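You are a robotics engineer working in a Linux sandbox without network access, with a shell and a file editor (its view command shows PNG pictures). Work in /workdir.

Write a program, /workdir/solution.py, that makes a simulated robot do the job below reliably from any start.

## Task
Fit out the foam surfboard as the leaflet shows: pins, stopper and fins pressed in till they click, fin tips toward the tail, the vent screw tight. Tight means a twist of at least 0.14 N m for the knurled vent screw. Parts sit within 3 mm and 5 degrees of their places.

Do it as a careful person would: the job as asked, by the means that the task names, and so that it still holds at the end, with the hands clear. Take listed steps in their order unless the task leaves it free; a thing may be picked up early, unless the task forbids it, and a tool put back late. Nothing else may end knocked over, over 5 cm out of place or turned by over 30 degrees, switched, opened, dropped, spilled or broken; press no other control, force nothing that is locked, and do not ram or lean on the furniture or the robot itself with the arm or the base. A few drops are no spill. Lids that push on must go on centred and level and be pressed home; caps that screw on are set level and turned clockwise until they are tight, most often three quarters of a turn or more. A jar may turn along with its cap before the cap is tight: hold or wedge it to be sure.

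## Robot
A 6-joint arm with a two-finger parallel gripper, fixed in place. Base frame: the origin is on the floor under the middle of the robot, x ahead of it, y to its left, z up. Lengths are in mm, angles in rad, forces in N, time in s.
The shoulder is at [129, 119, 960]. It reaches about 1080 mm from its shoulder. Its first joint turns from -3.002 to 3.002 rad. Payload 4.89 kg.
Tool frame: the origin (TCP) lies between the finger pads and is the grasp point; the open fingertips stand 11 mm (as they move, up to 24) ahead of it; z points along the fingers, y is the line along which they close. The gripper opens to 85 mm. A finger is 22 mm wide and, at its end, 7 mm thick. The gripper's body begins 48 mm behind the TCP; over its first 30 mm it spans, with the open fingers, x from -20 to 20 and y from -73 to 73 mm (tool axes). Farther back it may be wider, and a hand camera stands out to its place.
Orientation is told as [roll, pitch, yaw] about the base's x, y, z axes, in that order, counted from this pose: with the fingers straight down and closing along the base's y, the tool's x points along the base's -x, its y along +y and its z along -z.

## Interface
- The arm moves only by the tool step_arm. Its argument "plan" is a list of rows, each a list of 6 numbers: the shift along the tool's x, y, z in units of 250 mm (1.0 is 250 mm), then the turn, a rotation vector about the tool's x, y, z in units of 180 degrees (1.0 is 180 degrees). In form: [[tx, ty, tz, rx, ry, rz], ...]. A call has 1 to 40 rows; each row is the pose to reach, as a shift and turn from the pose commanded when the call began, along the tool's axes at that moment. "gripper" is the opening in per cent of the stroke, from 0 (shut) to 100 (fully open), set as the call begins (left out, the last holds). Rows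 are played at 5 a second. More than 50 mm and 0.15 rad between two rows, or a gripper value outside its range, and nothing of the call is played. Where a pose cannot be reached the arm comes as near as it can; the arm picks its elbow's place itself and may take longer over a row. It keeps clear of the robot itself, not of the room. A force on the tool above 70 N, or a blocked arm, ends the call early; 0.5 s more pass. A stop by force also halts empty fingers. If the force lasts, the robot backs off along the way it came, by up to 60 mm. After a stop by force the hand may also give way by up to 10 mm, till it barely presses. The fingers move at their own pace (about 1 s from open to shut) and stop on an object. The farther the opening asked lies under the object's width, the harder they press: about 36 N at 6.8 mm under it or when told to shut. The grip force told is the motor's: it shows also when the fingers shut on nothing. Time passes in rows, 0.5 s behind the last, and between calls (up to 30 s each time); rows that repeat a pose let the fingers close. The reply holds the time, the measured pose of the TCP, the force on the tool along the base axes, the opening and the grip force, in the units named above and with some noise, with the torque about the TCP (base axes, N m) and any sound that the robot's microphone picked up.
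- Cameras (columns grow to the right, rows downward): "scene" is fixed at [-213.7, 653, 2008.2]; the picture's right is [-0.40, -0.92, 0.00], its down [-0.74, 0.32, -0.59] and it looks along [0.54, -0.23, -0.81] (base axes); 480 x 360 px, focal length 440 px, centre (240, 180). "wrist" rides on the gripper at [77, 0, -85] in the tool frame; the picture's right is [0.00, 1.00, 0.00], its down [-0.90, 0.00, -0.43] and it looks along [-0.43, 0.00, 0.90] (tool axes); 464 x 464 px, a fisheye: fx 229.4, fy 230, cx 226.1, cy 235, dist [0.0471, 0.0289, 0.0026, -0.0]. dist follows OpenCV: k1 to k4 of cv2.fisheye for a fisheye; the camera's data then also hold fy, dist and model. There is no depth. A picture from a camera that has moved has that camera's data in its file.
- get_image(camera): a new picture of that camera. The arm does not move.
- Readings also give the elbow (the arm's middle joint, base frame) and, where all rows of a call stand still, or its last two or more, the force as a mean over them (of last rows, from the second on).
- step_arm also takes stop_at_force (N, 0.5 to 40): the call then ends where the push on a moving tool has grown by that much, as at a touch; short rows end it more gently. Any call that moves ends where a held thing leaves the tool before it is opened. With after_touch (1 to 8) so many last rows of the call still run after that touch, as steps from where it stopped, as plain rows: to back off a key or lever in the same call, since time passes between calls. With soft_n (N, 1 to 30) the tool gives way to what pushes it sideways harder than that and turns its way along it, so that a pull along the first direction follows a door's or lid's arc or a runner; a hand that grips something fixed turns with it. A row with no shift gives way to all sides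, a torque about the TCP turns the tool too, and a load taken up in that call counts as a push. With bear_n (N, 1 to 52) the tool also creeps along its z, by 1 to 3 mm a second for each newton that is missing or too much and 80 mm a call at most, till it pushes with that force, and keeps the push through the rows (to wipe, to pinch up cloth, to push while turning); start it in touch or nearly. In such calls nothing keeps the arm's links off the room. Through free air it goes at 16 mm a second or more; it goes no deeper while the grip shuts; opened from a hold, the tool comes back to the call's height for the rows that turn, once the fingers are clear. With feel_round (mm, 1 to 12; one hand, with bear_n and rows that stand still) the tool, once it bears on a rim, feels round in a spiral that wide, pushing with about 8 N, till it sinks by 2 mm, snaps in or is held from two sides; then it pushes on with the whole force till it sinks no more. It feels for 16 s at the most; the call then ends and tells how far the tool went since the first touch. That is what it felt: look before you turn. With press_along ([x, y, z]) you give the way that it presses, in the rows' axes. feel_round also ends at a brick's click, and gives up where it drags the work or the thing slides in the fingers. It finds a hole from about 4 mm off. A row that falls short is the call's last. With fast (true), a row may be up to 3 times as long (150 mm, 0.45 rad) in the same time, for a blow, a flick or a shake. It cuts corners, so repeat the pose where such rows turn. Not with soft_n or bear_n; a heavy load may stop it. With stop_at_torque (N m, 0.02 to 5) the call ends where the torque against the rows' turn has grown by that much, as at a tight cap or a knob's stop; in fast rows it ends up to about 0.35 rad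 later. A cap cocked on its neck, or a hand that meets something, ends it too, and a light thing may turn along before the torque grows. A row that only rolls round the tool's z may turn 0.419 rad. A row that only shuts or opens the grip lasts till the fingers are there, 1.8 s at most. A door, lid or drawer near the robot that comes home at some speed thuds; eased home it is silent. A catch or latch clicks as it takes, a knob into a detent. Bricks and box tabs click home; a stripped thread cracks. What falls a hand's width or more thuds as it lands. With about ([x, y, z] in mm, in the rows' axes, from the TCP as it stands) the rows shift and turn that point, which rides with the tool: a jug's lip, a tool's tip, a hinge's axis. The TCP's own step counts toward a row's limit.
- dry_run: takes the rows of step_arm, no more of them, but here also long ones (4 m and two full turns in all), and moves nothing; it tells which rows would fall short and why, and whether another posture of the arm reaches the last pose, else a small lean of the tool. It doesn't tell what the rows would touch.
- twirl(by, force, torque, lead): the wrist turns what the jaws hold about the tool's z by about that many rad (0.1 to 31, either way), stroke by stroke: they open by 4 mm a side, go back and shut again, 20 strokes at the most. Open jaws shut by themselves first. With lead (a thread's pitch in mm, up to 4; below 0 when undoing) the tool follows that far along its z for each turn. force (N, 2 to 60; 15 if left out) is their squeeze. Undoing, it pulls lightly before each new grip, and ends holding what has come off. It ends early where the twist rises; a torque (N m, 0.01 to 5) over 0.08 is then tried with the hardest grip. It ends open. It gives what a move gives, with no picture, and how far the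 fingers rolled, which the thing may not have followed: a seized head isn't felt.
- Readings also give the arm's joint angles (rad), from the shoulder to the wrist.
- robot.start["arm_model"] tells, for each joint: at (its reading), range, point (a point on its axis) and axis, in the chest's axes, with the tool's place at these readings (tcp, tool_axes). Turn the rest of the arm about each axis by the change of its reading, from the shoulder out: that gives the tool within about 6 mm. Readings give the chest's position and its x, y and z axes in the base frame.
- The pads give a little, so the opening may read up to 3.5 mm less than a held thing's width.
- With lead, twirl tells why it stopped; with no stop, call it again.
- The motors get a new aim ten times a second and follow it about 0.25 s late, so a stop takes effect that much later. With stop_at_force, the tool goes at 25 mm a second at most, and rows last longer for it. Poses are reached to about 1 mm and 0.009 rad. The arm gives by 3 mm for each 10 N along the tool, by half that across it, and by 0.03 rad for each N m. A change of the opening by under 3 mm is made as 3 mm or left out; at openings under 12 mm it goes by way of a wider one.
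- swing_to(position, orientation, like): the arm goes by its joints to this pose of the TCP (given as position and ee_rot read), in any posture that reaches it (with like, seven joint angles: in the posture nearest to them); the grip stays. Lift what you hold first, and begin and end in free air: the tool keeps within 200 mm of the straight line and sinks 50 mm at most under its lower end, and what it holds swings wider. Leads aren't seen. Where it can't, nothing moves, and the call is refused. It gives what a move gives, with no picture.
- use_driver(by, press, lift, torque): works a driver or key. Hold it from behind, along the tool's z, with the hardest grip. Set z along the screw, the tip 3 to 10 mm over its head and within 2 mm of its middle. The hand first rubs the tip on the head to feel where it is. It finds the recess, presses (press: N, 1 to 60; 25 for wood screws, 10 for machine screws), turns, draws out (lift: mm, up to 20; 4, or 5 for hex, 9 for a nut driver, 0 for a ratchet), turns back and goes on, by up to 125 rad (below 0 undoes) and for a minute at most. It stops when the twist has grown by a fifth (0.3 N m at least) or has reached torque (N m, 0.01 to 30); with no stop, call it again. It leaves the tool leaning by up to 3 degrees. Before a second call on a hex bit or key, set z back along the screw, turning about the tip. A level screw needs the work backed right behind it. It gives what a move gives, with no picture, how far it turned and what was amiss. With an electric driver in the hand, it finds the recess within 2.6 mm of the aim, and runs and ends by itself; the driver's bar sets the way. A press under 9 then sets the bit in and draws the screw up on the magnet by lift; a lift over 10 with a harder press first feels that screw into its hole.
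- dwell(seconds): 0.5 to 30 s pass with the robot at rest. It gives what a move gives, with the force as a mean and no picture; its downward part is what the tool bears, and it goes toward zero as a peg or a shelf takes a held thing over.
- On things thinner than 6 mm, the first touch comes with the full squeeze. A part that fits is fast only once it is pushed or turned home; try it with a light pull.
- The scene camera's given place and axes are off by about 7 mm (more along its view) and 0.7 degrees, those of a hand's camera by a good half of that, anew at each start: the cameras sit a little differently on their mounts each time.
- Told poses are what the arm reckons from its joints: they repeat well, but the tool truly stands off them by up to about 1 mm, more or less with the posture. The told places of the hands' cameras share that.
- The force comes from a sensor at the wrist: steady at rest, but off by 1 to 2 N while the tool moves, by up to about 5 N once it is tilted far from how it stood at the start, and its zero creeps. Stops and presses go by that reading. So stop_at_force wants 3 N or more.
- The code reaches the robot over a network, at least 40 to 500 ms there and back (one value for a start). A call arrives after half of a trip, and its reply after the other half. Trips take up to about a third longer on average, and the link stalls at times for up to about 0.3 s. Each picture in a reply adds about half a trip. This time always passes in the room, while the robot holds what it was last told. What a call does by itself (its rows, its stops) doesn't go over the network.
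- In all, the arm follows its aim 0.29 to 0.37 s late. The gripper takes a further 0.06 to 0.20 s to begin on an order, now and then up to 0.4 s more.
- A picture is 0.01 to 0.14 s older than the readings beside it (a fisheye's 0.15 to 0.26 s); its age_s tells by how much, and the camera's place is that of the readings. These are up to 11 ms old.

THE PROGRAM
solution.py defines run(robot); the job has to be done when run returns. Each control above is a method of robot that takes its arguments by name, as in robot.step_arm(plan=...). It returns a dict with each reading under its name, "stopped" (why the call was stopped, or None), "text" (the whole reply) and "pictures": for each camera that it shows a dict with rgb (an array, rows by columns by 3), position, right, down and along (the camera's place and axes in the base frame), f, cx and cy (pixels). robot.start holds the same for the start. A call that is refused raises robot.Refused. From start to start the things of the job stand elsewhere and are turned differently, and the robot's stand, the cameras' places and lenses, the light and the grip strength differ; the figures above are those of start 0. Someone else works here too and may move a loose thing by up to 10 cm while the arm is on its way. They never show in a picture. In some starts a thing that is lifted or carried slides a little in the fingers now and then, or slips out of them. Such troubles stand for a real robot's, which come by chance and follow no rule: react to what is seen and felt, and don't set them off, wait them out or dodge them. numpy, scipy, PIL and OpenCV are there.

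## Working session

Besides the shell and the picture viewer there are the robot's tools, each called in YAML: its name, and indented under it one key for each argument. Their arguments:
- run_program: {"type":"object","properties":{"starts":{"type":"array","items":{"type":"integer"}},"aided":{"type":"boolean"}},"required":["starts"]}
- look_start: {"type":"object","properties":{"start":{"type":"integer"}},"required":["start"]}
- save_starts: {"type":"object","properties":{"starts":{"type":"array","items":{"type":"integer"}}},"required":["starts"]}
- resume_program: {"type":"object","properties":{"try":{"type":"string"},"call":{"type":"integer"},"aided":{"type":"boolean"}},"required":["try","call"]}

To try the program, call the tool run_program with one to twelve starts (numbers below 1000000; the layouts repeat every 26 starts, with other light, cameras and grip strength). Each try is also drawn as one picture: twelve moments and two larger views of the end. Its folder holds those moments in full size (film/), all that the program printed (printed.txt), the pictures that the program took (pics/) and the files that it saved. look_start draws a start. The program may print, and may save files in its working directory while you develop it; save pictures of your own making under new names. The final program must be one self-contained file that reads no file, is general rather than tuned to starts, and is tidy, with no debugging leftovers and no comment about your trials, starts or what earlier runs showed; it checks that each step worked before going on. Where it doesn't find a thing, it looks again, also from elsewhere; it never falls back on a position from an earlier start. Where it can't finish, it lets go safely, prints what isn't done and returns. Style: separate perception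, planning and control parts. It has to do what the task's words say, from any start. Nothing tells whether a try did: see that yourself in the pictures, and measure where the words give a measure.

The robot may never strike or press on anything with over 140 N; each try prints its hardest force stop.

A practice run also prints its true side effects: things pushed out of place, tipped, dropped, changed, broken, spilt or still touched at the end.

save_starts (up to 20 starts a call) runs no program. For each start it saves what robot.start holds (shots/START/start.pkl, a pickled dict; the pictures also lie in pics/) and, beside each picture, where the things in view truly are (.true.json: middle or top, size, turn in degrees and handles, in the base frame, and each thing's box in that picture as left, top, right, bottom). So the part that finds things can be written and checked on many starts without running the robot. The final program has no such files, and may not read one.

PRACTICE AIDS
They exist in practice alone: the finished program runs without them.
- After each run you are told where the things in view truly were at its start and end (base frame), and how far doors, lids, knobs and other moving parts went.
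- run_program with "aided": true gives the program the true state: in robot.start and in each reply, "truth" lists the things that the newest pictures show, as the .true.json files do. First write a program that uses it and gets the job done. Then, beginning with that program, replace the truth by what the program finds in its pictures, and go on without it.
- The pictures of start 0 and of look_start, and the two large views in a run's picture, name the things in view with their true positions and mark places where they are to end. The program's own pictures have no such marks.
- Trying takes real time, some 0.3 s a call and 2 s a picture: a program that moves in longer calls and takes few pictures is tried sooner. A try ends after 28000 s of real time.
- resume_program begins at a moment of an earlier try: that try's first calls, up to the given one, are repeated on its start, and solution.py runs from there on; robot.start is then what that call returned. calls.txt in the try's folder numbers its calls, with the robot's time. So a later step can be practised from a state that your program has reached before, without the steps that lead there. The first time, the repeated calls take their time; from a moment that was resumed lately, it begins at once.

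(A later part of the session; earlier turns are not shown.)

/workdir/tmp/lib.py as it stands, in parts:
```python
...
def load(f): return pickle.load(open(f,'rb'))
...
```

```bash
cd /workdir && grep -n "fill" runs/040_start207/log.txt; awk '/> fill centre fin$/{f=1} f' runs/040_start207/log.txt | cut -c1-260
```

```text
45:> fill centre fin box
57:look 21 take < g < advance < fill
82:> fill left fin box
93:look 27 take < g < advance < fill
118:> fill right fin box
130:look 33 take < g < advance < fill
151:look 36 take < g < advance < fill
176:> fill centre rear pin
187:look 42 take < g < advance < fill
212:> fill centre front pin
224:look 48 take < g < advance < fill
249:> fill left rear pin
261:look 54 take < g < advance < fill
287:> fill left front pin
298:look 60 take < g < advance < fill
323:> fill right rear pin
334:look 66 take < g < advance < fill
359:> fill right front pin
369:look 72 take < g < advance < fill
394:> fill vent screw
405:look 78 take < g < advance < fill
434:> fill leash stopper
444:look 84 take < g < advance < fill
470:> fill right fin
481:look 90 take < g < advance < fill
505:> fill left fin
516:look 95 take < g < advance < fill
539:> fill centre fin
549:look 100 take < g < advance < fill
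580:look 103 take < g < advance < fill
600:look 106 take < g < advance < fill
> fill centre fin
 #535 step_arm 7  t 940.8 p [171.8 284.9 138.3] F [0.7, -0.2, -0.1] T [0.06, 0.1, -0.02] w 31.8 
 #536 step_arm 2  t 942.0 p [172.1 285.1  65.2] F [0.4, 0.5, 0.0] T [-0.04, 0.05, 0.02] w 31.8 
look 98 peek < close_views < examine < g
 #539 step_arm 5  t 945.3 p [165.7 472.4  65.2] F [0.0, -0.3, -0.3] T [0.06, 0.02, 0.03] w 31.8 
look 99 peek < close_views < examine < g
= examine q0.97 centre fin [139.9, 380.0, -68.2] h-0.1 lean0.0 true-est None
> move fit tilt [-0.0, -0.0] yaw-0 -> [0.0, 0.0] yaw-0 at [0.0, 0.0, 8.0] w7  0s
 #542 step_arm 1  t 947.8 p [163.6 471.   72.2] F [0.5, 0.6, -0.3] T [-0.05, 0.1, 0.0] w 31.8 
 #543 step_arm 3 {'gripper': 37.6} t 949.2 p [139.6 379.9  72.2] F [0.4, 0.4, 0.0] T [-0.05, 0.07, 0.0] w 31.8 
look 100 take < g < advance < fill
 #546 step_arm 20 {'stop_at_force': 6} t 955.4 p [140.1 380.   -4. ] F [0.4, 0.4, -0.4] T [-0.02, 0.06, 0.04] w 31.8 
 #547 step_arm 2 {'stop_at_force': 6} t 956.6 p [140.4 380.  -11.6] F [0.2, 0.2, 0.2] T [0.0, 0.03, 0.02] w 31.8 
 #548 step_arm 1 {'gripper': 0.0} t 958.4 p [140.2 380.  -11.3] F [0.4, 0.5, 0.7] T [-0.02, 0.02, 0.02] w 6.3 mean force: [0.54, 0.22, 0.45]
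= take centre fin [140.0, 379.9, -68.2] h-0.1 lean0.0 true-est None
 #549 step_arm 6 {'stop_at_force': 15} t 960.4 p [139.9 380.1   9.8] F [0.5, 0.2, -1.0] T [-0.01, 0.08, -0.01] w 6.3 
 #550 step_arm 4  t 962.2 p [139.9 380.2 101.8] F [0.1, 0.2, -1.1] T [-0.01, 0.02, -0.01] w 6.3 
 #551 step_arm 8  t 964.9 p [1.000e-01 2.496e+02 1.008e+02] F [0.2, 0.7, -0.4] T [-0.05, 0.03, -0.01] w 5.9 
 #552 step_arm 10  t 967.7 p [  0.9   0.8 101.7] F [-0.1, 0.7, -0.7] T [-0.08, 0.0, 0.01] w 5.9 
 #553 step_arm 2  t 968.9 p [ 0.6  0.2 92.1] F [0.4, 0.1, -0.1] T [-0.02, 0.02, 0.03] w 5.9 
 #554 step_arm 3 {'stop_at_force': 4} t 970.2 p [ 0.5  0.3 89.6] F [0.1, 0.2, 0.0] T [-0.01, 0.03, 0.01] w 5.9 stopped in row 3: the force on the tool changed by as much as was asked; 
= touch_down [0.0, 0.0, 0.0] depth -10.0 true None
 #555 step_arm 2  t 971.4 p [  0.8   0.3 100.3] F [0.2, 0.6, -1.3] T [-0.07, 0.03, -0.01] w 5.9 
 #556 step_arm 3 {'stop_at_force': 4} t 972.8 p [ 1.6  1.3 92.9] F [0.4, 0.2, 0.1] T [-0.01, 0.03, 0.01] w 5.9 
 #557 step_arm 4 {'stop_at_force': 4} t 974.1 p [ 1.5  0.5 90.7] F [0.4, 0.4, 0.2] T [0.01, 0.01, 0.01] w 5.9 stopped in row 3: the force on the tool changed by as much as was asked; 
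= touch_down [0.0, 0.0, 0.0] depth -2.4 true None
 #558 step_arm 13 {'bear_n': 24} t 977.5 p [-0.6  0.4 83.2] F [-7.2, -7.7, 22.6] T [-0.06, 0.17, 0.02] w 5.9 mean force: [-6.5, -6.63, 18.48]
 #559 step_arm 1  t 978.5 p [ 0.   0.4 83.5] F [-2.6, -3.4, 7.6] T [-0.03, 0.03, -0.01] w 5.9 
 #560 step_arm 24 {'stop_at_force': 4} t 979.7 p [ 1.1  0.8 83.9] F [-0.7, -0.8, 1.7] T [-0.08, 0.06, -0.01] w 5.9 stopped in row 2: the force on the tool changed by as much as was asked; 
 #561 step_arm 1 {'gripper': 37.6} t 981.3 p [ 1.4  0.7 83.1] F [0.3, 0.4, 0.1] T [-0.03, 0.05, 0.0] w 31.8 mean force: [0.11, 0.16, 0.54]
 #562 step_arm 3 {'stop_at_force': 12} t 982.7 p [ 1.2  0.6 94.7] F [0.4, 0.3, -0.2] T [-0.02, 0.07, 0.0] w 31.8 
 #563 step_arm 12 {'stop_at_force': 12} t 985.9 p [  1.2   0.6 140.5] F [0.8, 0.4, -0.7] T [-0.04, 0.11, -0.02] w 31.8 
 #564 step_arm 1  t 987.0 p [  1.2   0.7 154.1] F [0.2, 0.1, -0.7] T [-0.01, 0.03, -0.02] w 31.8 
 #565 step_arm 3  t 988.4 p [ 32.2  95.7 153.7] F [0.5, 0.3, -0.1] T [-0.01, 0.06, 0.02] w 31.8 
look 101 peek < close_views < examine < g
 #568 step_arm 5  t 991.6 p [ 32.7 -95.5 152.9] F [0.2, 0.0, -0.4] T [0.01, 0.03, 0.0] w 31.8 
look 102 peek < close_views < examine < g
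= examine q0.94 centre fin [11.7, -0.0, 14.7] h-0.1 lean14.4 true-est None
> move drag tilt [0.0, -0.0] yaw-0 -> [0.0, -0.0] yaw-0 at [12.0, -30.0, 15.0] w7  1s
 #571 step_arm 3 {'gripper': 37.6} t 995.6 p [  0.   -0.  153.1] F [0.7, 0.1, -0.5] T [0.03, 0.12, -0.02] w 31.8 
 #572 step_arm 1  t 996.6 p [ -0.9   0.7 143.5] F [0.5, -0.1, 0.2] T [0.04, 0.09, 0.02] w 31.8 
look 103 take < g < advance < fill
 #575 step_arm 15 {'stop_at_force': 6} t 1001.9 p [ 0.3  0.1 85.6] F [0.7, 0.1, 0.1] T [0.02, 0.1, 0.01] w 31.8 
 #576 step_arm 2 {'stop_at_force': 6} t 1003.1 p [-0.3 -0.4 78.1] F [0.1, 0.3, 0.2] T [-0.02, 0.0, 0.02] w 31.8 
 #577 step_arm 1 {'gripper': 0.0} t 1004.7 p [-0.2 -0.4 78.1] F [0.3, 0.1, 0.3] T [0.03, 0.03, 0.02] w 6.3 mean force: [0.35, 0.13, 0.17]
= take centre fin [11.7, 0.2, 14.8] h0.1 lean14.5 true-est None
 #578 step_arm 1  t 1005.7 p [ 0.2 -0.5 79.9] F [0.2, -0.1, -0.7] T [0.01, 0.01, 0.01] w 6.3 
 #579 step_arm 3  t 1007.1 p [ -1.3 -21.3  79.7] F [-16.6, 15.5, -4.4] T [0.76, 0.66, 0.31] w 11.2 
 #580 step_arm 3 {'stop_at_force': 4} t 1008.2 p [ -1.6 -16.1  81.9] F [-10.1, 9.4, 4.3] T [0.68, 0.97, 0.39] w 8.0 stopped in row 2: the force on the tool changed by as much as was asked; 
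 #581 step_arm 1 {'gripper': 37.6} t 1011.2 p [ -1.7 -12.6  82.7] F [0.7, -0.2, -0.1] T [0.07, 0.08, 0.0] w 31.8 mean force: [0.45, 0.21, -0.24] | out of reach, approached as far as the arm can: row 1 (row 1: the arm can't take that pose from this posture; sho
 #582 step_arm 3 {'stop_at_force': 12} t 1012.6 p [ -0.8 -21.7  92.2] F [0.3, -0.1, -0.7] T [0.07, 0.07, -0.01] w 31.8 
 #583 step_arm 13 {'stop_at_force': 12} t 1016.0 p [ -1.5 -13.1 139.5] F [0.5, -0.1, -0.5] T [0.04, 0.09, -0.01] w 31.8 
 #584 step_arm 1  t 1017.1 p [ -1.8 -12.9 151.9] F [0.5, -0.3, -0.4] T [0.07, 0.06, 0.01] w 31.8 
 #585 step_arm 3  t 1018.5 p [ 27.9  79.2 151.5] F [0.3, -0.1, 0.2] T [0.09, 0.03, 0.0] w 31.8 
look 104 peek < close_views < examine < g
 #588 step_arm 5  t 1021.7 p [  28.6 -111.3  152.2] F [0.6, 0.1, 0.0] T [-0.02, 0.09, -0.01] w 31.8 
look 105 peek < close_views < examine < g
= examine q0.99 centre fin [13.3, -1.0, 16.2] h0.3 lean16.1 true-est None
> move fit tilt [4.0, -16.0] yaw0 -> [0.0, 0.0] yaw-0 at [0.0, 0.0, 8.0] w7  0s
 #591 step_arm 3 {'gripper': 37.6} t 1024.6 p [ -1.8  -3.6 152.7] F [0.0, -0.3, 0.2] T [0.11, 0.01, 0.0] w 31.8 
 #592 step_arm 1  t 1025.6 p [ -2.2  -4.9 145.5] F [0.2, -0.8, 0.7] T [0.11, 0.03, 0.02] w 31.8 
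look 106 take < g < advance < fill
 #595 step_arm 17 {'stop_at_force': 6} t 1031.3 p [-1.4 -4.7 77.8] F [-0.2, -0.5, 0.5] T [0.08, 0.0, 0.04] w 31.8 
 #596 step_arm 2 {'stop_at_force': 6} t 1032.5 p [-2.5 -4.2 70.9] F [0.2, -0.6, 0.5] T [0.12, 0.04, 0.03] w 31.8 
 #597 step_arm 1 {'gripper': 0.0} t 1034.1 p [-2.5 -4.2 70.9] F [0.2, -0.5, 0.7] T [0.11, 0.03, 0.03] w 6.3 mean force: [0.15, -0.48, 0.59]
= take centre fin [13.3, -0.9, 16.2] h0.4 lean16.1 true-est None
 #598 step_arm 6 {'stop_at_force': 15} t 1036.1 p [-2.3 -4.1 91.8] F [-0.1, -0.6, -0.1] T [0.1, 0.0, 0.01] w 6.3 
 #599 step_arm 1  t 1037.1 p [ -2.   -4.2 101.9] F [-0.2, -0.7, -0.5] T [0.13, -0.02, -0.02] w 6.3 
 #600 step_arm 3  t 1038.5 p [ -1.    0.9 102.6] F [0.6, -0.3, -0.9] T [0.09, 0.1, 0.0] w 5.9 
 #601 step_arm 2  t 1039.7 p [ 0.9 -0.2 91.5] F [0.5, 0.0, -0.2] T [0.03, 0.08, 0.0] w 5.9 
 #602 step_arm 2 {'stop_at_force': 4} t 1040.9 p [-1.1  0.2 83.8] F [0.5, 0.1, -0.4] T [0.01, 0.06, 0.04] w 5.9 
 #603 step_arm 4 {'stop_at_force': 4} t 1042.2 p [-1.4  0.2 81.6] F [-0.2, -0.6, -1.2] T [-0.02, 0.11, 0.0] w 5.9 stopped in row 3: the force on the tool changed by as much as was asked; 
= touch_down [0.0, 0.0, 0.0] depth -1.6 true None
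 #604 step_arm 13 {'bear_n': 24} t 1045.6 p [-0.4  0.4 70.7] F [-6.1, -3.8, 22.7] T [0.05, 0.14, 0.02] w 5.9 mean force: [-4.74, -2.99, 17.91] | heard: snap
 #605 step_arm 1  t 1046.7 p [-0.4  0.4 70.7] F [-3.0, -2.3, 7.9] T [0.08, 0.04, 0.02] w 5.9 
 #606 step_arm 1 {'gripper': 37.6} t 1048.9 p [-0.4  0.4 70.8] F [0.6, -0.2, 0.3] T [0.05, 0.09, 0.01] w 31.8 mean force: [0.24, -0.42, 0.14]
 #607 step_arm 3 {'stop_at_force': 12} t 1050.3 p [-0.6  0.4 78.3] F [0.6, 0.2, -0.1] T [0.01, 0.07, 0.0] w 31.8 
 #608 step_arm 13 {'stop_at_force': 12} t 1053.8 p [ -0.5   0.7 128.5] F [0.3, 0.0, -0.6] T [0.04, 0.07, 0.0] w 31.8 
 #609 step_arm 1  t 1054.8 p [ -0.4   0.4 142.7] F [0.5, -0.1, -0.4] T [0.06, 0.07, -0.02] w 31.8 
 #610 step_arm 3  t 1056.2 p [ 31.9  94.9 142.9] F [0.2, -0.2, 0.0] T [0.08, 0.04, -0.01] w 31.8 
look 107 peek < close_views < sits_right < g
 #613 step_arm 5  t 1059.4 p [ 32.8 -95.7 143.2] F [0.8, 0.3, -0.2] T [-0.03, 0.11, -0.01] w 31.8 
look 108 peek < close_views < sits_right < g
= sits_right q0.98 [-0.1, -0.1, 0.5] [0.0, -0.0, -0.1] true None
 #616 step_arm 3  t 1062.3 p [ 32.4 -94.9 234.6] F [0.5, -0.1, -0.6] T [0.04, 0.09, -0.01] w 31.8 
 #617 step_arm 3  t 1063.7 p [ 77.4  -0.  234.6] F [0.4, 0.2, -0.1] T [0.01, 0.04, 0.02] w 31.8 
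look 109 peek < work < run < run
```

```bash
cd /workdir && ls shots | wc -l && python3 - <<'E'
import pickle,glob,numpy as np,math,os
rows=[]
for d in sorted(glob.glob('shots/*'),key=lambda s:int(os.path.basename(s))):
    s=pickle.load(open(d+'/start.pkl','rb'))
    m=s['arm_model']; hub=np.array(m['point'][0])+s['chest position']
    p=np.array(s['position']); v=p-hub
    rows.append((int(os.path.basename(d)),p,math.hypot(*v[:2]),math.atan2(v[1],v[0]),hub[2],s['ee_rot'],s['joint angles']))
for r in rows: print(r[0],r[0]%26,r[1].round(),'r%.0f az%.2f hubz%.0f'%r[2:5],np.round(r[5],2))
E
```

```text
26
0 0 [ 572. -143. 1135.] r531 az-0.27 hubz960 [0. 0. 0.]
1 1 [ 489.   55. 1125.] r433 az0.13 hubz960 [0. 0. 0.]
2 2 [ 459. -121. 1097.] r417 az-0.29 hubz960 [-0. -0. -0.]
3 3 [ 554.  276. 1109.] r566 az0.51 hubz960 [0. 0. 0.]
4 4 [ 553. -291. 1103.] r573 az-0.53 hubz960 [0. 0. 0.]
5 5 [ 536.  321. 1065.] r573 az0.59 hubz960 [ 0. -0.  0.]
6 6 [ 557.  -67. 1070.] r502 az-0.13 hubz960 [ 0. -0.  0.]
7 7 [ 237.  499. 1078.] r529 az1.23 hubz960 [-0.  0.  0.]
8 8 [ 284.  474. 1055.] r524 az1.13 hubz960 [0. 0. 0.]
9 9 [ 342.  401. 1034.] r490 az0.96 hubz960 [0. 0. 0.]
10 10 [ 614.  -31. 1108.] r554 az-0.06 hubz960 [0. 0. 0.]
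11 11 [ 596.  196. 1122.] r570 az0.35 hubz960 [0. 0. 0.]
12 12 [ 456.  290. 1121.] r491 az0.63 hubz960 [ 0. -0.  0.]
13 13 [ 413.  402. 1117.] r535 az0.85 hubz960 [0. 0. 0.]
14 14 [ 536. -306. 1121.] r566 az-0.57 hubz960 [0. 0. 0.]
15 15 [ 633.   42. 1079.] r575 az0.07 hubz960 [0. 0. 0.]
16 16 [ 436.  397. 1045.] r547 az0.81 hubz960 [0. 0. 0.]
17 17 [ 312. -471. 1118.] r534 az-1.08 hubz960 [-0.  0. -0.]
18 18 [ 264.  399. 1048.] r448 az1.10 hubz960 [0. 0. 0.]
19 19 [ 417. -402. 1103.] r538 az-0.84 hubz960 [0. 0. 0.]
20 20 [ 431.  354. 1089.] r513 az0.76 hubz960 [ 0. -0.  0.]
21 21 [ 528.  341. 1054.] r579 az0.63 hubz960 [0. 0. 0.]
22 22 [ 327.  498. 1056.] r565 az1.08 hubz960 [0. 0. 0.]
23 23 [ 526.  165. 1087.] r494 az0.34 hubz960 [0. 0. 0.]
24 24 [ 359.  350. 1097.] r460 az0.86 hubz960 [0. 0. 0.]
25 25 [ 348.  386. 1054.] r481 az0.93 hubz960 [-0. -0.  0.]
```

View /workdir/runs/040_start209/film.png

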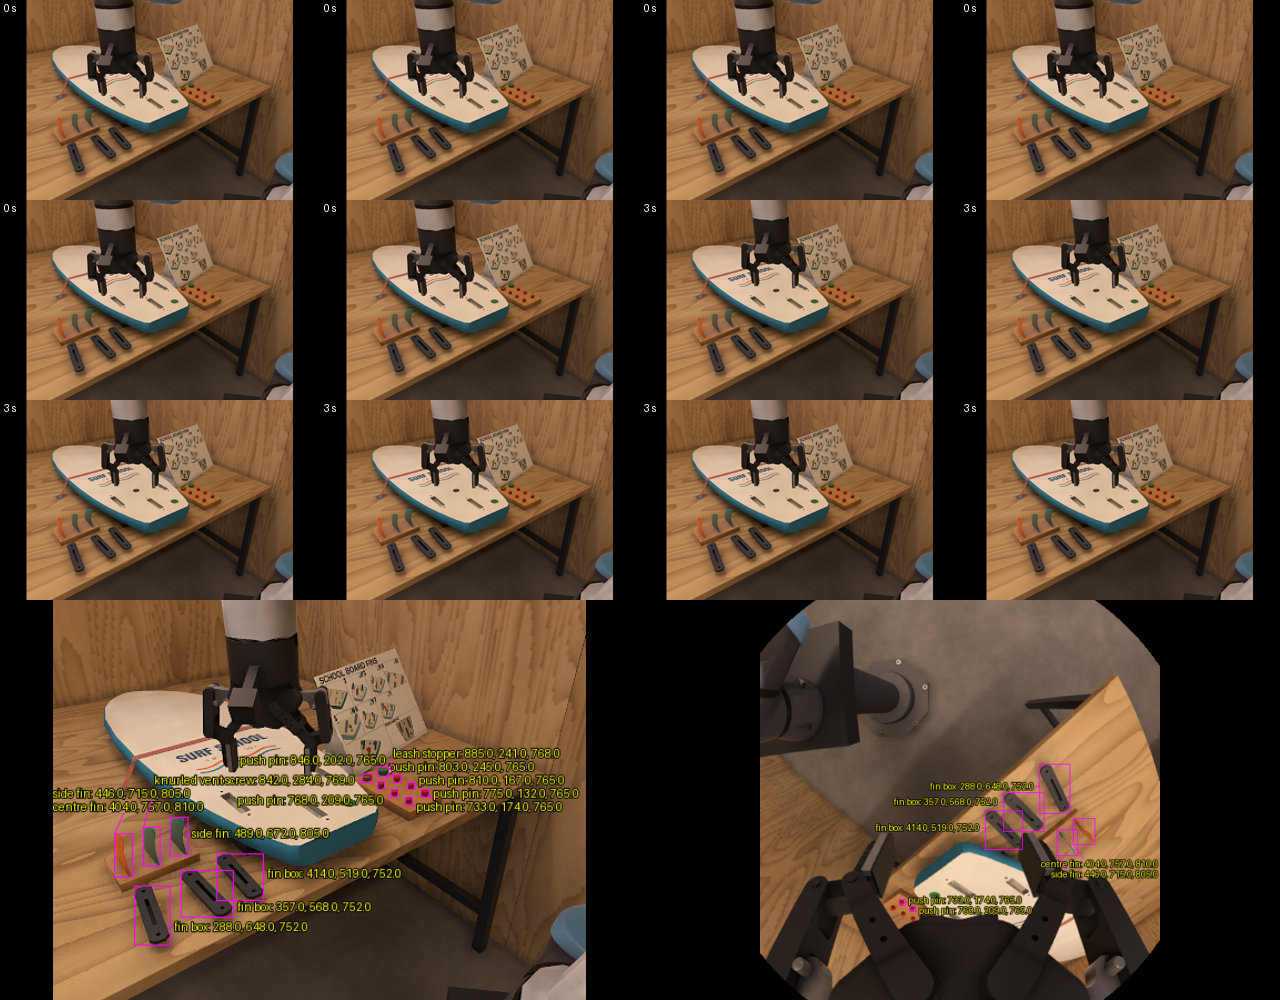

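save_starts:
  starts: [300,301,302,303,304,305,306,307,308,309,310,311,312,313,314,315,316,317,318,319]

```text
shots/300: start.pkl, pics/000_scene.true.json, pics/000_wrist.true.json
shots/301: start.pkl, pics/000_scene.true.json, pics/000_wrist.true.json
shots/302: start.pkl, pics/000_scene.true.json, pics/000_wrist.true.json
shots/303: start.pkl, pics/000_scene.true.json, pics/000_wrist.true.json
shots/304: start.pkl, pics/000_scene.true.json, pics/000_wrist.true.json
shots/305: start.pkl, pics/000_scene.true.json, pics/000_wrist.true.json
shots/306: start.pkl, pics/000_scene.true.json, pics/000_wrist.true.json
shots/307: start.pkl, pics/000_scene.true.json, pics/000_wrist.true.json
shots/308: start.pkl, pics/000_scene.true.json, pics/000_wrist.true.json
shots/309: start.pkl, pics/000_scene.true.json, pics/000_wrist.true.json
shots/310: start.pkl, pics/000_scene.true.json, pics/000_wrist.true.json
shots/311: start.pkl, pics/000_scene.true.json, pics/000_wrist.true.json
shots/312: start.pkl, pics/000_scene.true.json, pics/000_wrist.true.json
shots/313: start.pkl, pics/000_scene.true.json, pics/000_wrist.true.json
shots/314: start.pkl, pics/000_scene.true.json, pics/000_wrist.true.json
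shots/315: start.pkl, pics/000_scene.true.json, pics/000_wrist.true.json
shots/316: start.pkl, pics/000_scene.true.json, pics/000_wrist.true.json
shots/317: start.pkl, pics/000_scene.true.json, pics/000_wrist.true.json
shots/318: start.pkl, pics/000_scene.true.json, pics/000_wrist.true.json
shots/319: start.pkl, pics/000_scene.true.json, pics/000_wrist.true.json
```

save_starts:
  starts: [320,321,322,323,324,325,326,327,328,329,330,331,332,333,334,335,336,337,338,339]

```text
shots/320: start.pkl, pics/000_scene.true.json, pics/000_wrist.true.json
shots/321: start.pkl, pics/000_scene.true.json, pics/000_wrist.true.json
shots/322: start.pkl, pics/000_scene.true.json, pics/000_wrist.true.json
shots/323: start.pkl, pics/000_scene.true.json, pics/000_wrist.true.json
shots/324: start.pkl, pics/000_scene.true.json, pics/000_wrist.true.json
shots/325: start.pkl, pics/000_scene.true.json, pics/000_wrist.true.json
shots/326: start.pkl, pics/000_scene.true.json, pics/000_wrist.true.json
shots/327: start.pkl, pics/000_scene.true.json, pics/000_wrist.true.json
shots/328: start.pkl, pics/000_scene.true.json, pics/000_wrist.true.json
shots/329: start.pkl, pics/000_scene.true.json, pics/000_wrist.true.json
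shots/330: start.pkl, pics/000_scene.true.json, pics/000_wrist.true.json
shots/331: start.pkl, pics/000_scene.true.json, pics/000_wrist.true.json
shots/332: start.pkl, pics/000_scene.true.json, pics/000_wrist.true.json
shots/333: start.pkl, pics/000_scene.true.json, pics/000_wrist.true.json
shots/334: start.pkl, pics/000_scene.true.json, pics/000_wrist.true.json
shots/335: start.pkl, pics/000_scene.true.json, pics/000_wrist.true.json
shots/336: start.pkl, pics/000_scene.true.json, pics/000_wrist.true.json
shots/337: start.pkl, pics/000_scene.true.json, pics/000_wrist.true.json
shots/338: start.pkl, pics/000_scene.true.json, pics/000_wrist.true.json
shots/339: start.pkl, pics/000_scene.true.json, pics/000_wrist.true.json
```

save_starts:
  starts: [340,341,342,343,344,345,346,347,348,349,350,351,352,353,354,355,356,357,358,359]

```text
shots/340: start.pkl, pics/000_scene.true.json, pics/000_wrist.true.json
shots/341: start.pkl, pics/000_scene.true.json, pics/000_wrist.true.json
shots/342: start.pkl, pics/000_scene.true.json, pics/000_wrist.true.json
shots/343: start.pkl, pics/000_scene.true.json, pics/000_wrist.true.json
shots/344: start.pkl, pics/000_scene.true.json, pics/000_wrist.true.json
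shots/345: start.pkl, pics/000_scene.true.json, pics/000_wrist.true.json
shots/346: start.pkl, pics/000_scene.true.json, pics/000_wrist.true.json
shots/347: start.pkl, pics/000_scene.true.json, pics/000_wrist.true.json
shots/348: start.pkl, pics/000_scene.true.json, pics/000_wrist.true.json
shots/349: start.pkl, pics/000_scene.true.json, pics/000_wrist.true.json
shots/350: start.pkl, pics/000_scene.true.json, pics/000_wrist.true.json
shots/351: start.pkl, pics/000_scene.true.json, pics/000_wrist.true.json
shots/352: start.pkl, pics/000_scene.true.json, pics/000_wrist.true.json
shots/353: start.pkl, pics/000_scene.true.json, pics/000_wrist.true.json
shots/354: start.pkl, pics/000_scene.true.json, pics/000_wrist.true.json
shots/355: start.pkl, pics/000_scene.true.json, pics/000_wrist.true.json
shots/356: start.pkl, pics/000_scene.true.json, pics/000_wrist.true.json
shots/357: start.pkl, pics/000_scene.true.json, pics/000_wrist.true.json
shots/358: start.pkl, pics/000_scene.true.json, pics/000_wrist.true.json
shots/359: start.pkl, pics/000_scene.true.json, pics/000_wrist.true.json
```

save_starts:
  starts: [360,361,362,363,364,365,366,367,368,369,370,371,372,373,374,375,376,377,378,209]

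```text
shots/360: start.pkl, pics/000_scene.true.json, pics/000_wrist.true.json
shots/361: start.pkl, pics/000_scene.true.json, pics/000_wrist.true.json
shots/362: start.pkl, pics/000_scene.true.json, pics/000_wrist.true.json
shots/363: start.pkl, pics/000_scene.true.json, pics/000_wrist.true.json
shots/364: start.pkl, pics/000_scene.true.json, pics/000_wrist.true.json
shots/365: start.pkl, pics/000_scene.true.json, pics/000_wrist.true.json
shots/366: start.pkl, pics/000_scene.true.json, pics/000_wrist.true.json
shots/367: start.pkl, pics/000_scene.true.json, pics/000_wrist.true.json
shots/368: start.pkl, pics/000_scene.true.json, pics/000_wrist.true.json
shots/369: start.pkl, pics/000_scene.true.json, pics/000_wrist.true.json
shots/370: start.pkl, pics/000_scene.true.json, pics/000_wrist.true.json
shots/371: start.pkl, pics/000_scene.true.json, pics/000_wrist.true.json
shots/372: start.pkl, pics/000_scene.true.json, pics/000_wrist.true.json
shots/373: start.pkl, pics/000_scene.true.json, pics/000_wrist.true.json
shots/374: start.pkl, pics/000_scene.true.json, pics/000_wrist.true.json
shots/375: start.pkl, pics/000_scene.true.json, pics/000_wrist.true.json
shots/376: start.pkl, pics/000_scene.true.json, pics/000_wrist.true.json
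shots/377: start.pkl, pics/000_scene.true.json, pics/000_wrist.true.json
shots/378: start.pkl, pics/000_scene.true.json, pics/000_wrist.true.json
shots/209: start.pkl, pics/000_scene.true.json, pics/000_wrist.true.json
```

```bash
cd /workdir && python3 - <<'E'
import pickle,glob,numpy as np,math,os
rows=[]
for d in sorted(glob.glob('shots/*'),key=lambda s:int(os.path.basename(s))):
    s=pickle.load(open(d+'/start.pkl','rb'))
    m=s['arm_model']; hub=np.array(m['point'][0])+s['chest position']
    p=np.array(s['position']); v=p-hub
    rows.append((int(os.path.basename(d)),p,math.hypot(*v[:2]),math.atan2(v[1],v[0]),hub,s['ee_rot'],s['joint angles']))
print(rows[0][4])
def pr(r): print(r[0],r[0]%26,r[1].round(),'r%.0f az%.2f'%r[2:4],r[4].round(),np.round(r[5],2),np.round(r[6],2))
for key in (lambda r:r[2],lambda r:-r[2],lambda r:r[3],lambda r:-r[3],lambda r:r[1][2],lambda r:-r[1][2]):
    for r in sorted(rows,key=key)[:5]: pr(r)
    print()
print(np.ptp([r[4] for r in rows],axis=0))
E
```

```text
[ 60.2   0.  959.9]
316 4 [ 395. -191. 1127.] r385 az-0.52 [ 60.   0. 960.] [0. 0. 0.] [-0.87 -0.31  0.    1.87  1.56  1.57 -0.87]
311 25 [ 388.  211. 1062.] r390 az0.57 [ 60.  -0. 960.] [ 0. -0.  0.] [ 0.22 -0.29  0.    2.02  1.74  1.57  0.22]
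332 20 [ 448.  -51. 1048.] r391 az-0.13 [ 60.   0. 960.] [-0. -0.  0.] [-0.48 -0.28  0.    2.05  1.78  1.57 -0.48]
342 4 [ 358. -268. 1116.] r401 az-0.73 [ 60.  -0. 960.] [-0.  0.  0.] [-1.07 -0.27  0.    1.87  1.6   1.57 -1.07]
338 0 [ 448. -113. 1040.] r404 az-0.28 [ 60.   0. 960.] [0. 0. 0.] [-0.62 -0.24  0.    2.04  1.8   1.57 -0.62]

360 22 [ 243.  583. 1075.] r611 az1.27 [ 60.   0. 960.] [0. 0. 0.] [1.04 0.26 0.   1.45 1.71 1.57 1.04]
301 15 [ 588. -266. 1121.] r591 az-0.47 [ 60.   0. 960.] [0. 0. 0.] [-0.7   0.2   0.    1.41  1.61  1.57 -0.7 ]
361 23 [ 590.  255. 1065.] r588 az0.45 [ 60.  -0. 960.] [ 0. -0.  0.] [0.22 0.2  0.   1.54 1.75 1.57 0.22]
304 18 [ 575.  282. 1087.] r587 az0.50 [ 60.   0. 960.] [0. 0. 0.] [0.27 0.2  0.   1.5  1.69 1.57 0.27]
341 3 [ 521.  360. 1092.] r585 az0.66 [ 60.   0. 960.] [ 0.  0. -0.] [0.43 0.19 0.   1.49 1.68 1.57 0.43]

326 14 [  60. -443. 1113.] r443 az-1.57 [ 60.  -0. 960.] [-0.  0.  0.] [-1.88 -0.16  0.    1.8   1.63  1.57 -1.88]
17 17 [ 312. -471. 1118.] r534 az-1.08 [ 60.   0. 960.] [-0.  0. -0.] [-1.33  0.06  0.    1.57  1.64  1.57 -1.33]
366 2 [ 302. -400. 1111.] r467 az-1.03 [ 60.  -0. 960.] [-0.  0. -0.] [-1.32 -0.1   0.    1.75  1.65  1.57 -1.31]
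322 10 [ 337. -402. 1059.] r488 az-0.97 [ 60.   0. 960.] [0. 0. 0.] [-1.25 -0.03  0.    1.82  1.78  1.57 -1.24]
352 14 [ 436. -446. 1128.] r583 az-0.87 [ 60.  -0. 960.] [0. 0. 0.] [-1.1   0.18  0.    1.41  1.59  1.57 -1.1 ]

321 9 [ 105.  430. 1034.] r432 az1.47 [ 60.  -0. 960.] [0. 0. 0.] [ 1.15 -0.16  0.    2.    1.84  1.57  1.15]
315 3 [ 157.  428. 1033.] r438 az1.35 [ 60.   0. 960.] [0. 0. 0.] [ 1.04 -0.14  0.    1.98  1.84  1.57  1.04]
209 1 [ 160.  401. 1116.] r414 az1.33 [ 60.  -0. 960.] [ 0.  0. -0.] [ 1.   -0.24  0.    1.85  1.61  1.57  1.  ]
363 25 [ 184.  490. 1086.] r505 az1.32 [ 60.  -0. 960.] [-0.  0.  0.] [1.06 0.   0.   1.72 1.71 1.57 1.05]
377 13 [ 191.  480. 1132.] r497 az1.30 [ 60.   0. 960.] [0. 0. 0.] [ 1.03 -0.03  0.    1.63  1.6   1.57  1.03]

315 3 [ 157.  428. 1033.] r438 az1.35 [ 60.   0. 960.] [0. 0. 0.] [ 1.04 -0.14  0.    1.98  1.84  1.57  1.04]
9 9 [ 342.  401. 1034.] r490 az0.96 [ 60.   0. 960.] [0. 0. 0.] [ 0.68 -0.01  0.    1.87  1.85  1.57  0.68]
321 9 [ 105.  430. 1034.] r432 az1.47 [ 60.  -0. 960.] [0. 0. 0.] [ 1.15 -0.16  0.    2.    1.84  1.57  1.15]
345 7 [ 546.  128. 1034.] r502 az0.26 [ 60.   0. 960.] [0. 0. 0.] [-0.01  0.02  0.    1.83  1.85  1.57 -0.01]
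339 1 [ 615. -130. 1036.] r570 az-0.23 [ 60.  -0. 960.] [0. 0. 0.] [-0.47  0.18  0.    1.65  1.83  1.57 -0.47]

355 17 [ 595.  151. 1138.] r556 az0.27 [ 60.   0. 960.] [0. 0. 0.] [0.03 0.11 0.   1.46 1.58 1.57 0.03]
305 19 [ 545.  128. 1138.] r502 az0.26 [ 60.   0. 960.] [0. 0. 0.] [-0.01 -0.02  0.    1.6   1.58  1.57 -0.01]
0 0 [ 572. -143. 1135.] r531 az-0.27 [ 60.   0. 960.] [0. 0. 0.] [-0.53  0.05  0.    1.54  1.59  1.57 -0.53]
333 21 [ 590.  245. 1135.] r584 az0.43 [ 60.   0. 960.] [-0.  0.  0.] [0.2  0.18 0.   1.39 1.57 1.57 0.2 ]
340 2 [ 486. -270. 1134.] r504 az-0.57 [ 60.   0. 960.] [-0.  0.  0.] [-0.83 -0.01  0.    1.61  1.6   1.57 -0.83]

[0.6 0.4 0.4]
```

```bash
cd /workdir && cat tmp/fl.sh; awk '/> fill left front pin$/{f=1} /> fill right rear pin$/{f=0} f' runs/040_start208/log.txt | grep -v "^ #.*step_arm [0-9]*  t" | grep -v "^look.*peek" | cut -c1-200
```

```text
#!/bin/bash
# fl.sh run [from-seat]: compact recovery story
awk -v s="> fill ${2:-}" 'index($0,s)==1&&(s=="> fill "||$0==s){f=1} f' /workdir/runs/$1/log.txt | awk '
/^> fill/{hdr=$0; n=0; next}
/^= examine/{ex=$0; sub(/= examine /,"",ex); sub(/ true-est.*/,"",ex); sub(/(side fin|centre fin|fin box|pin|vent screw|leash stopper) /,"",ex); next}
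/^> move/{mv=$0; sub(/> move /,"",mv); gsub(/\.0/,"",mv); sub(/tilt /,"",mv); pend=1; next}
/^look.*take/||/bear_n.: 6/{if(pend&&(hdr==""||mv!~/^fit/)){if(hdr){print hdr;hdr=""}; print "  "ex" | "mv} pend=0; td=0}
/^= touch_down/{td++; if(td==3||td==10) print "    touch x"td}
/^DROP|^!!|^FAILED|left the tool/{if(hdr){print hdr;hdr=""}; l=$0; if(l~/left the tool/) l="slip"; print "    "substr(l,1,80)}' | cut -c1-150
> fill left front pin
> move fit tilt [-0.0, 0.0] yaw-0 -> [0.0, 0.0] yaw-0 at [184.0, 122.0, 8.0] w18  0s
= examine q1.00 pin [50.1, -325.0, -62.3] h0.0 lean0.0 true-est None
> move fit tilt [-0.0, -0.0] yaw0 -> [0.0, 0.0] yaw-0 at [184.0, 122.0, 8.0] w18  0s
 #272 step_arm 2 {'gripper': 37.6} t 353.2 p [  50.3 -325.    23.9] F [-0.5, 0.5, 0.3] T [-0.03, -0.05, -0.02] w 32.6 
look 56 take < g < advance < fill
 #276 step_arm 5 {'stop_at_force': 6} t 357.0 p [  49.9 -324.5  -28.6] F [-0.5, 0.1, 0.4] T [0.01, -0.06, 0.02] w 31.8 
 #277 step_arm 2 {'stop_at_force': 6} t 358.1 p [  50.  -326.   -36.5] F [-0.2, 0.2, -0.1] T [0.0, -0.01, 0.0] w 32.6 
 #278 step_arm 1 {'gripper': 0.0} t 359.4 p [  50.  -326.   -36.7] F [0.1, 0.4, 0.0] T [-0.03, 0.02, 0.0] w 17.8 mean force: [-0.07, 0.3, 0.15]
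= take pin [50.1, -324.9, -62.4] h0.0 lean0.0 true-est None
 #279 step_arm 7 {'stop_at_force': 15} t 361.5 p [  49.8 -325.6  -10.4] F [-0.7, 0.2, 0.1] T [-0.01, -0.08, -0.01] w 17.8 
 #282 step_arm 1 {'gripper': 37.6} t 368.3 p [176.5  60.   70.1] F [-0.5, -0.4, 0.9] T [0.07, -0.06, -0.01] w 31.8 mean force: [-0.51, -0.21, 0.89]
 #283 step_arm 3 {'stop_at_force': 12} t 369.7 p [176.8  60.   82. ] F [-1.0, 0.0, 0.3] T [0.02, -0.13, -0.01] w 31.8 
 #284 step_arm 12 {'stop_at_force': 12} t 372.8 p [176.6  59.9 127.1] F [-0.1, 0.3, 0.1] T [-0.02, 0.0, -0.02] w 31.8 
> scan 177 60 ['pin']
= examine q0.74 pin [158.0, 1.4, 1.5] h0.1 lean9.6 true-est None
> move fit tilt [1.0, -10.0] yaw0 -> [0.0, 0.0] yaw-0 at [184.0, 122.0, 8.0] w18  0s
= examine q0.74 pin [158.2, 2.0, 1.7] h0.4 lean12.1 true-est None
> move fit tilt [5.0, -11.0] yaw15 -> [0.0, 0.0] yaw-0 at [184.0, 122.0, 8.0] w18  0s
 #310 step_arm 4 {'gripper': 37.6} t 399.4 p [153.3  -0.3  89. ] F [-0.3, 0.4, -0.2] T [-0.02, -0.02, -0.01] w 31.8 
look 65 take < g < advance < fill
 #314 step_arm 6 {'stop_at_force': 6} t 403.4 p [153.2  -0.3  35. ] F [-0.9, -0.5, 0.7] T [0.07, -0.1, 0.0] w 31.8 
 #315 step_arm 3 {'stop_at_force': 6} t 404.8 p [153.6  -0.5  32. ] F [-0.7, 0.4, 2.0] T [-0.03, -0.06, 0.0] w 31.8 stopped in row 3: the force on the tool changed by as much as was asked; 
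!! take Lost('the fingers met something beside the pin')
 #316 step_arm 1 {'gripper': 52.7} t 405.9 p [153.5  -0.6  31.9] F [-1.0, 0.4, 0.9] T [-0.06, -0.1, -0.01] w 44.8 mean force: [-0.8, 0.3, 0.89]
 #317 step_arm 3 {'stop_at_force': 12} t 407.4 p [153.7  -0.2  43.8] F [-0.1, -0.1, -0.1] T [0.03, 0.02, -0.01] w 44.8 
 #318 step_arm 12 {'stop_at_force': 12} t 410.5 p [153.2  -0.5  88.9] F [-0.6, 0.2, -0.6] T [0.01, -0.06, -0.03] w 44.8 
> scan 158 2 ['pin']
= examine q0.67 pin [156.7, -0.6, 0.4] h-0.2 lean0.0 true-est None
> move fit tilt [-0.0, -0.0] yaw-0 -> [0.0, 0.0] yaw-0 at [184.0, 122.0, 8.0] w18  0s
= examine q0.66 pin [156.8, -0.5, 0.3] h-0.2 lean0.0 true-est None
> move fit tilt [-0.0, -0.0] yaw-0 -> [0.0, 0.0] yaw-0 at [184.0, 122.0, 8.0] w18  0s
 #344 step_arm 2 {'gripper': 37.6} t 436.7 p [156.6  -0.7  87.3] F [0.7, -0.5, 0.1] T [0.11, 0.1, -0.01] w 31.8 
look 74 take < g < advance < fill
 #348 step_arm 5 {'stop_at_force': 6} t 440.5 p [157.3   0.   33.6] F [0.0, -0.7, 0.3] T [0.13, 0.01, 0.01] w 31.8 
 #349 step_arm 3 {'stop_at_force': 6} t 442.0 p [156.6  -0.5  30.1] F [-0.6, 0.2, 1.7] T [0.02, -0.09, 0.0] w 31.8 stopped in row 3: the force on the tool changed by as much as was asked; 
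!! take Lost('the fingers met something beside the pin')
 #350 step_arm 1 {'gripper': 52.7} t 443.3 p [156.6  -0.5  30.1] F [-0.6, -0.2, 0.1] T [0.06, -0.09, 0.01] w 44.8 mean force: [-0.71, -0.11, 0.47]
 #351 step_arm 3 {'stop_at_force': 12} t 444.6 p [156.6  -0.5  41.6] F [-0.4, -0.2, 0.2] T [0.05, -0.04, -0.02] w 44.8 
 #352 step_arm 12 {'stop_at_force': 12} t 447.8 p [156.6  -0.3  87.6] F [-0.3, 0.4, -1.1] T [-0.04, -0.04, -0.02] w 44.8 
> scan 157 -0 ['pin']
= examine q0.88 pin [155.1, -5.5, 6.2] h71.7 lean80.3 true-est None
> move stick tilt [-37.0, 12.0] yaw72 -> [0.0, -41.0] yaw-0 at [184.0, 122.0, 8.0] w18  0s
= examine q0.87 pin [155.1, -5.5, 6.6] h71.8 lean70.2 true-est None
> move stick tilt [-19.0, 6.0] yaw73 -> [-25.0, -44.0] yaw-30 at [184.0, 122.0, 8.0] w18  0s
 #380 step_arm 13 {'gripper': 37.6} t 476.3 p [158.7   6.1  87.6] F [0.5, -0.9, -0.6] T [0.13, 0.04, -0.01] w 31.8 
look 83 take < g < advance < fill
 #384 step_arm 6 {'stop_at_force': 6} t 480.3 p [158.8   6.9  34.4] F [-0.4, -0.6, -0.7] T [0.07, -0.08, 0.05] w 31.8 
 #385 step_arm 2 {'stop_at_force': 6} t 481.4 p [158.8   6.8  27.7] F [0.5, 0.1, -0.3] T [-0.01, 0.05, -0.03] w 31.8 
 #386 step_arm 1 {'gripper': 0.0} t 482.9 p [158.7   6.8  27.2] F [0.2, 0.1, -0.1] T [0.0, 0.01, -0.01] w 18.1 mean force: [0.21, 0.07, -0.05]
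= take pin [155.2, -5.3, 6.7] h72.6 lean70.2 true-est None
 #387 step_arm 7 {'stop_at_force': 15} t 485.0 p [159.5   6.9  53.8] F [0.4, -0.9, -0.8] T [0.1, 0.03, -0.02] w 17.8 
look 84 check_hold < g < stick < advance
= check_hold firm q0.73 [-0.1, 0.2, 0.4] [0.0, 0.0, 0.0] | loose q0.76 [-0.6, 0.2, 0.4] [0.3, 3.3, 0.0] | true-prior None
 #393 step_arm 2 {'stop_at_force': 4} t 494.0 p [170.  129.5  50.4] F [2.2, -0.6, 0.8] T [0.07, 0.34, 0.17] w 17.8 
 #394 step_arm 4 {'stop_at_force': 4} t 495.4 p [169.9 129.5  46.6] F [2.1, 0.3, 1.8] T [0.05, 0.26, 0.09] w 17.8 stopped in row 4: the force on the tool changed by as much as was asked; 
= touch_down [0.0, 0.0, 0.0] depth 0.1 true None
 #395 step_arm 6 {'bear_n': 8, 'feel_round': 5} t 503.9 p [172.3 128.   33.4] F [-2.8, -1.4, 1.8] T [0.03, 0.42, 0.12] w 17.8 mean force: [1.66, -0.37, 7.38] | the tool went since the first touch: [2.
 #397 step_arm 1 {'gripper': 37.6} t 506.1 p [173.4 127.5  35.3] F [2.0, 0.0, 0.6] T [0.03, 0.31, 0.09] w 32.6 mean force: [1.32, -0.5, 0.12]
 #398 step_arm 3 {'stop_at_force': 12} t 507.5 p [173.3 127.4  47.3] F [1.3, -0.5, 0.7] T [0.07, 0.26, 0.11] w 32.6 
 #399 step_arm 12 {'stop_at_force': 12} t 510.6 p [173.1 127.6  92.3] F [1.9, -0.1, -0.1] T [0.06, 0.22, 0.07] w 32.6 
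> move fit tilt [0.0, -0.0] yaw0 -> [0.0, 0.0] yaw-0 at [184.0, 122.0, 8.0] w18  0s
= examine q0.93 pin [186.0, 120.5, 14.3] h-29.8 lean0.0 true-est None
> move fit tilt [0.0, 0.0] yaw0 -> [0.0, 0.0] yaw-0 at [184.0, 122.0, 8.0] w18  0s
 #407 step_arm 2 {'gripper': 37.6} t 521.5 p [185.8 120.  100.5] F [-0.3, -0.4, 0.5] T [0.09, -0.03, 0.0] w 32.6 
look 87 take < g < advance < fill
 #411 step_arm 5 {'stop_at_force': 6} t 525.4 p [185.8 120.3  47.6] F [-0.5, -0.5, 0.1] T [0.09, -0.07, 0.02] w 32.6 
 #412 step_arm 2 {'stop_at_force': 6} t 526.5 p [186.6 120.2  40.8] F [-0.5, 0.1, -0.1] T [0.0, -0.07, 0.01] w 32.6 
 #413 step_arm 1 {'gripper': 0.0} t 528.0 p [186.6 120.2  40.5] F [-0.2, -0.1, 0.2] T [0.03, -0.03, 0.01] w 18.1 mean force: [-0.19, -0.06, 0.17]
= take pin [186.0, 120.4, 14.4] h0.2 lean0.0 true-est None
 #414 step_arm 13 {'bear_n': 24} t 531.3 p [186.  121.1  32.9] F [-5.8, -2.7, 16.5] T [0.1, 0.0, 0.01] w 17.8 mean force: [-4.01, -2.41, 18.74] | heard: snap
 #416 step_arm 1 {'gripper': 37.6} t 533.9 p [185.9 121.2  32.8] F [-0.3, -0.9, 0.0] T [0.15, -0.04, 0.02] w 32.6 mean force: [-0.56, -1.01, 0.26]
 #417 step_arm 3 {'stop_at_force': 12} t 535.2 p [186.8 120.5  43.1] F [-0.8, 0.1, 0.5] T [0.01, -0.1, -0.01] w 32.6 
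 #418 step_arm 12 {'stop_at_force': 12} t 538.4 p [186.1 121.3  90.3] F [-0.5, 0.2, 0.1] T [-0.02, -0.06, 0.01] w 32.6 
= sits_right q0.88 [0.1, 0.1, 1.5] [-0.0, 0.2, -0.0] true None
```

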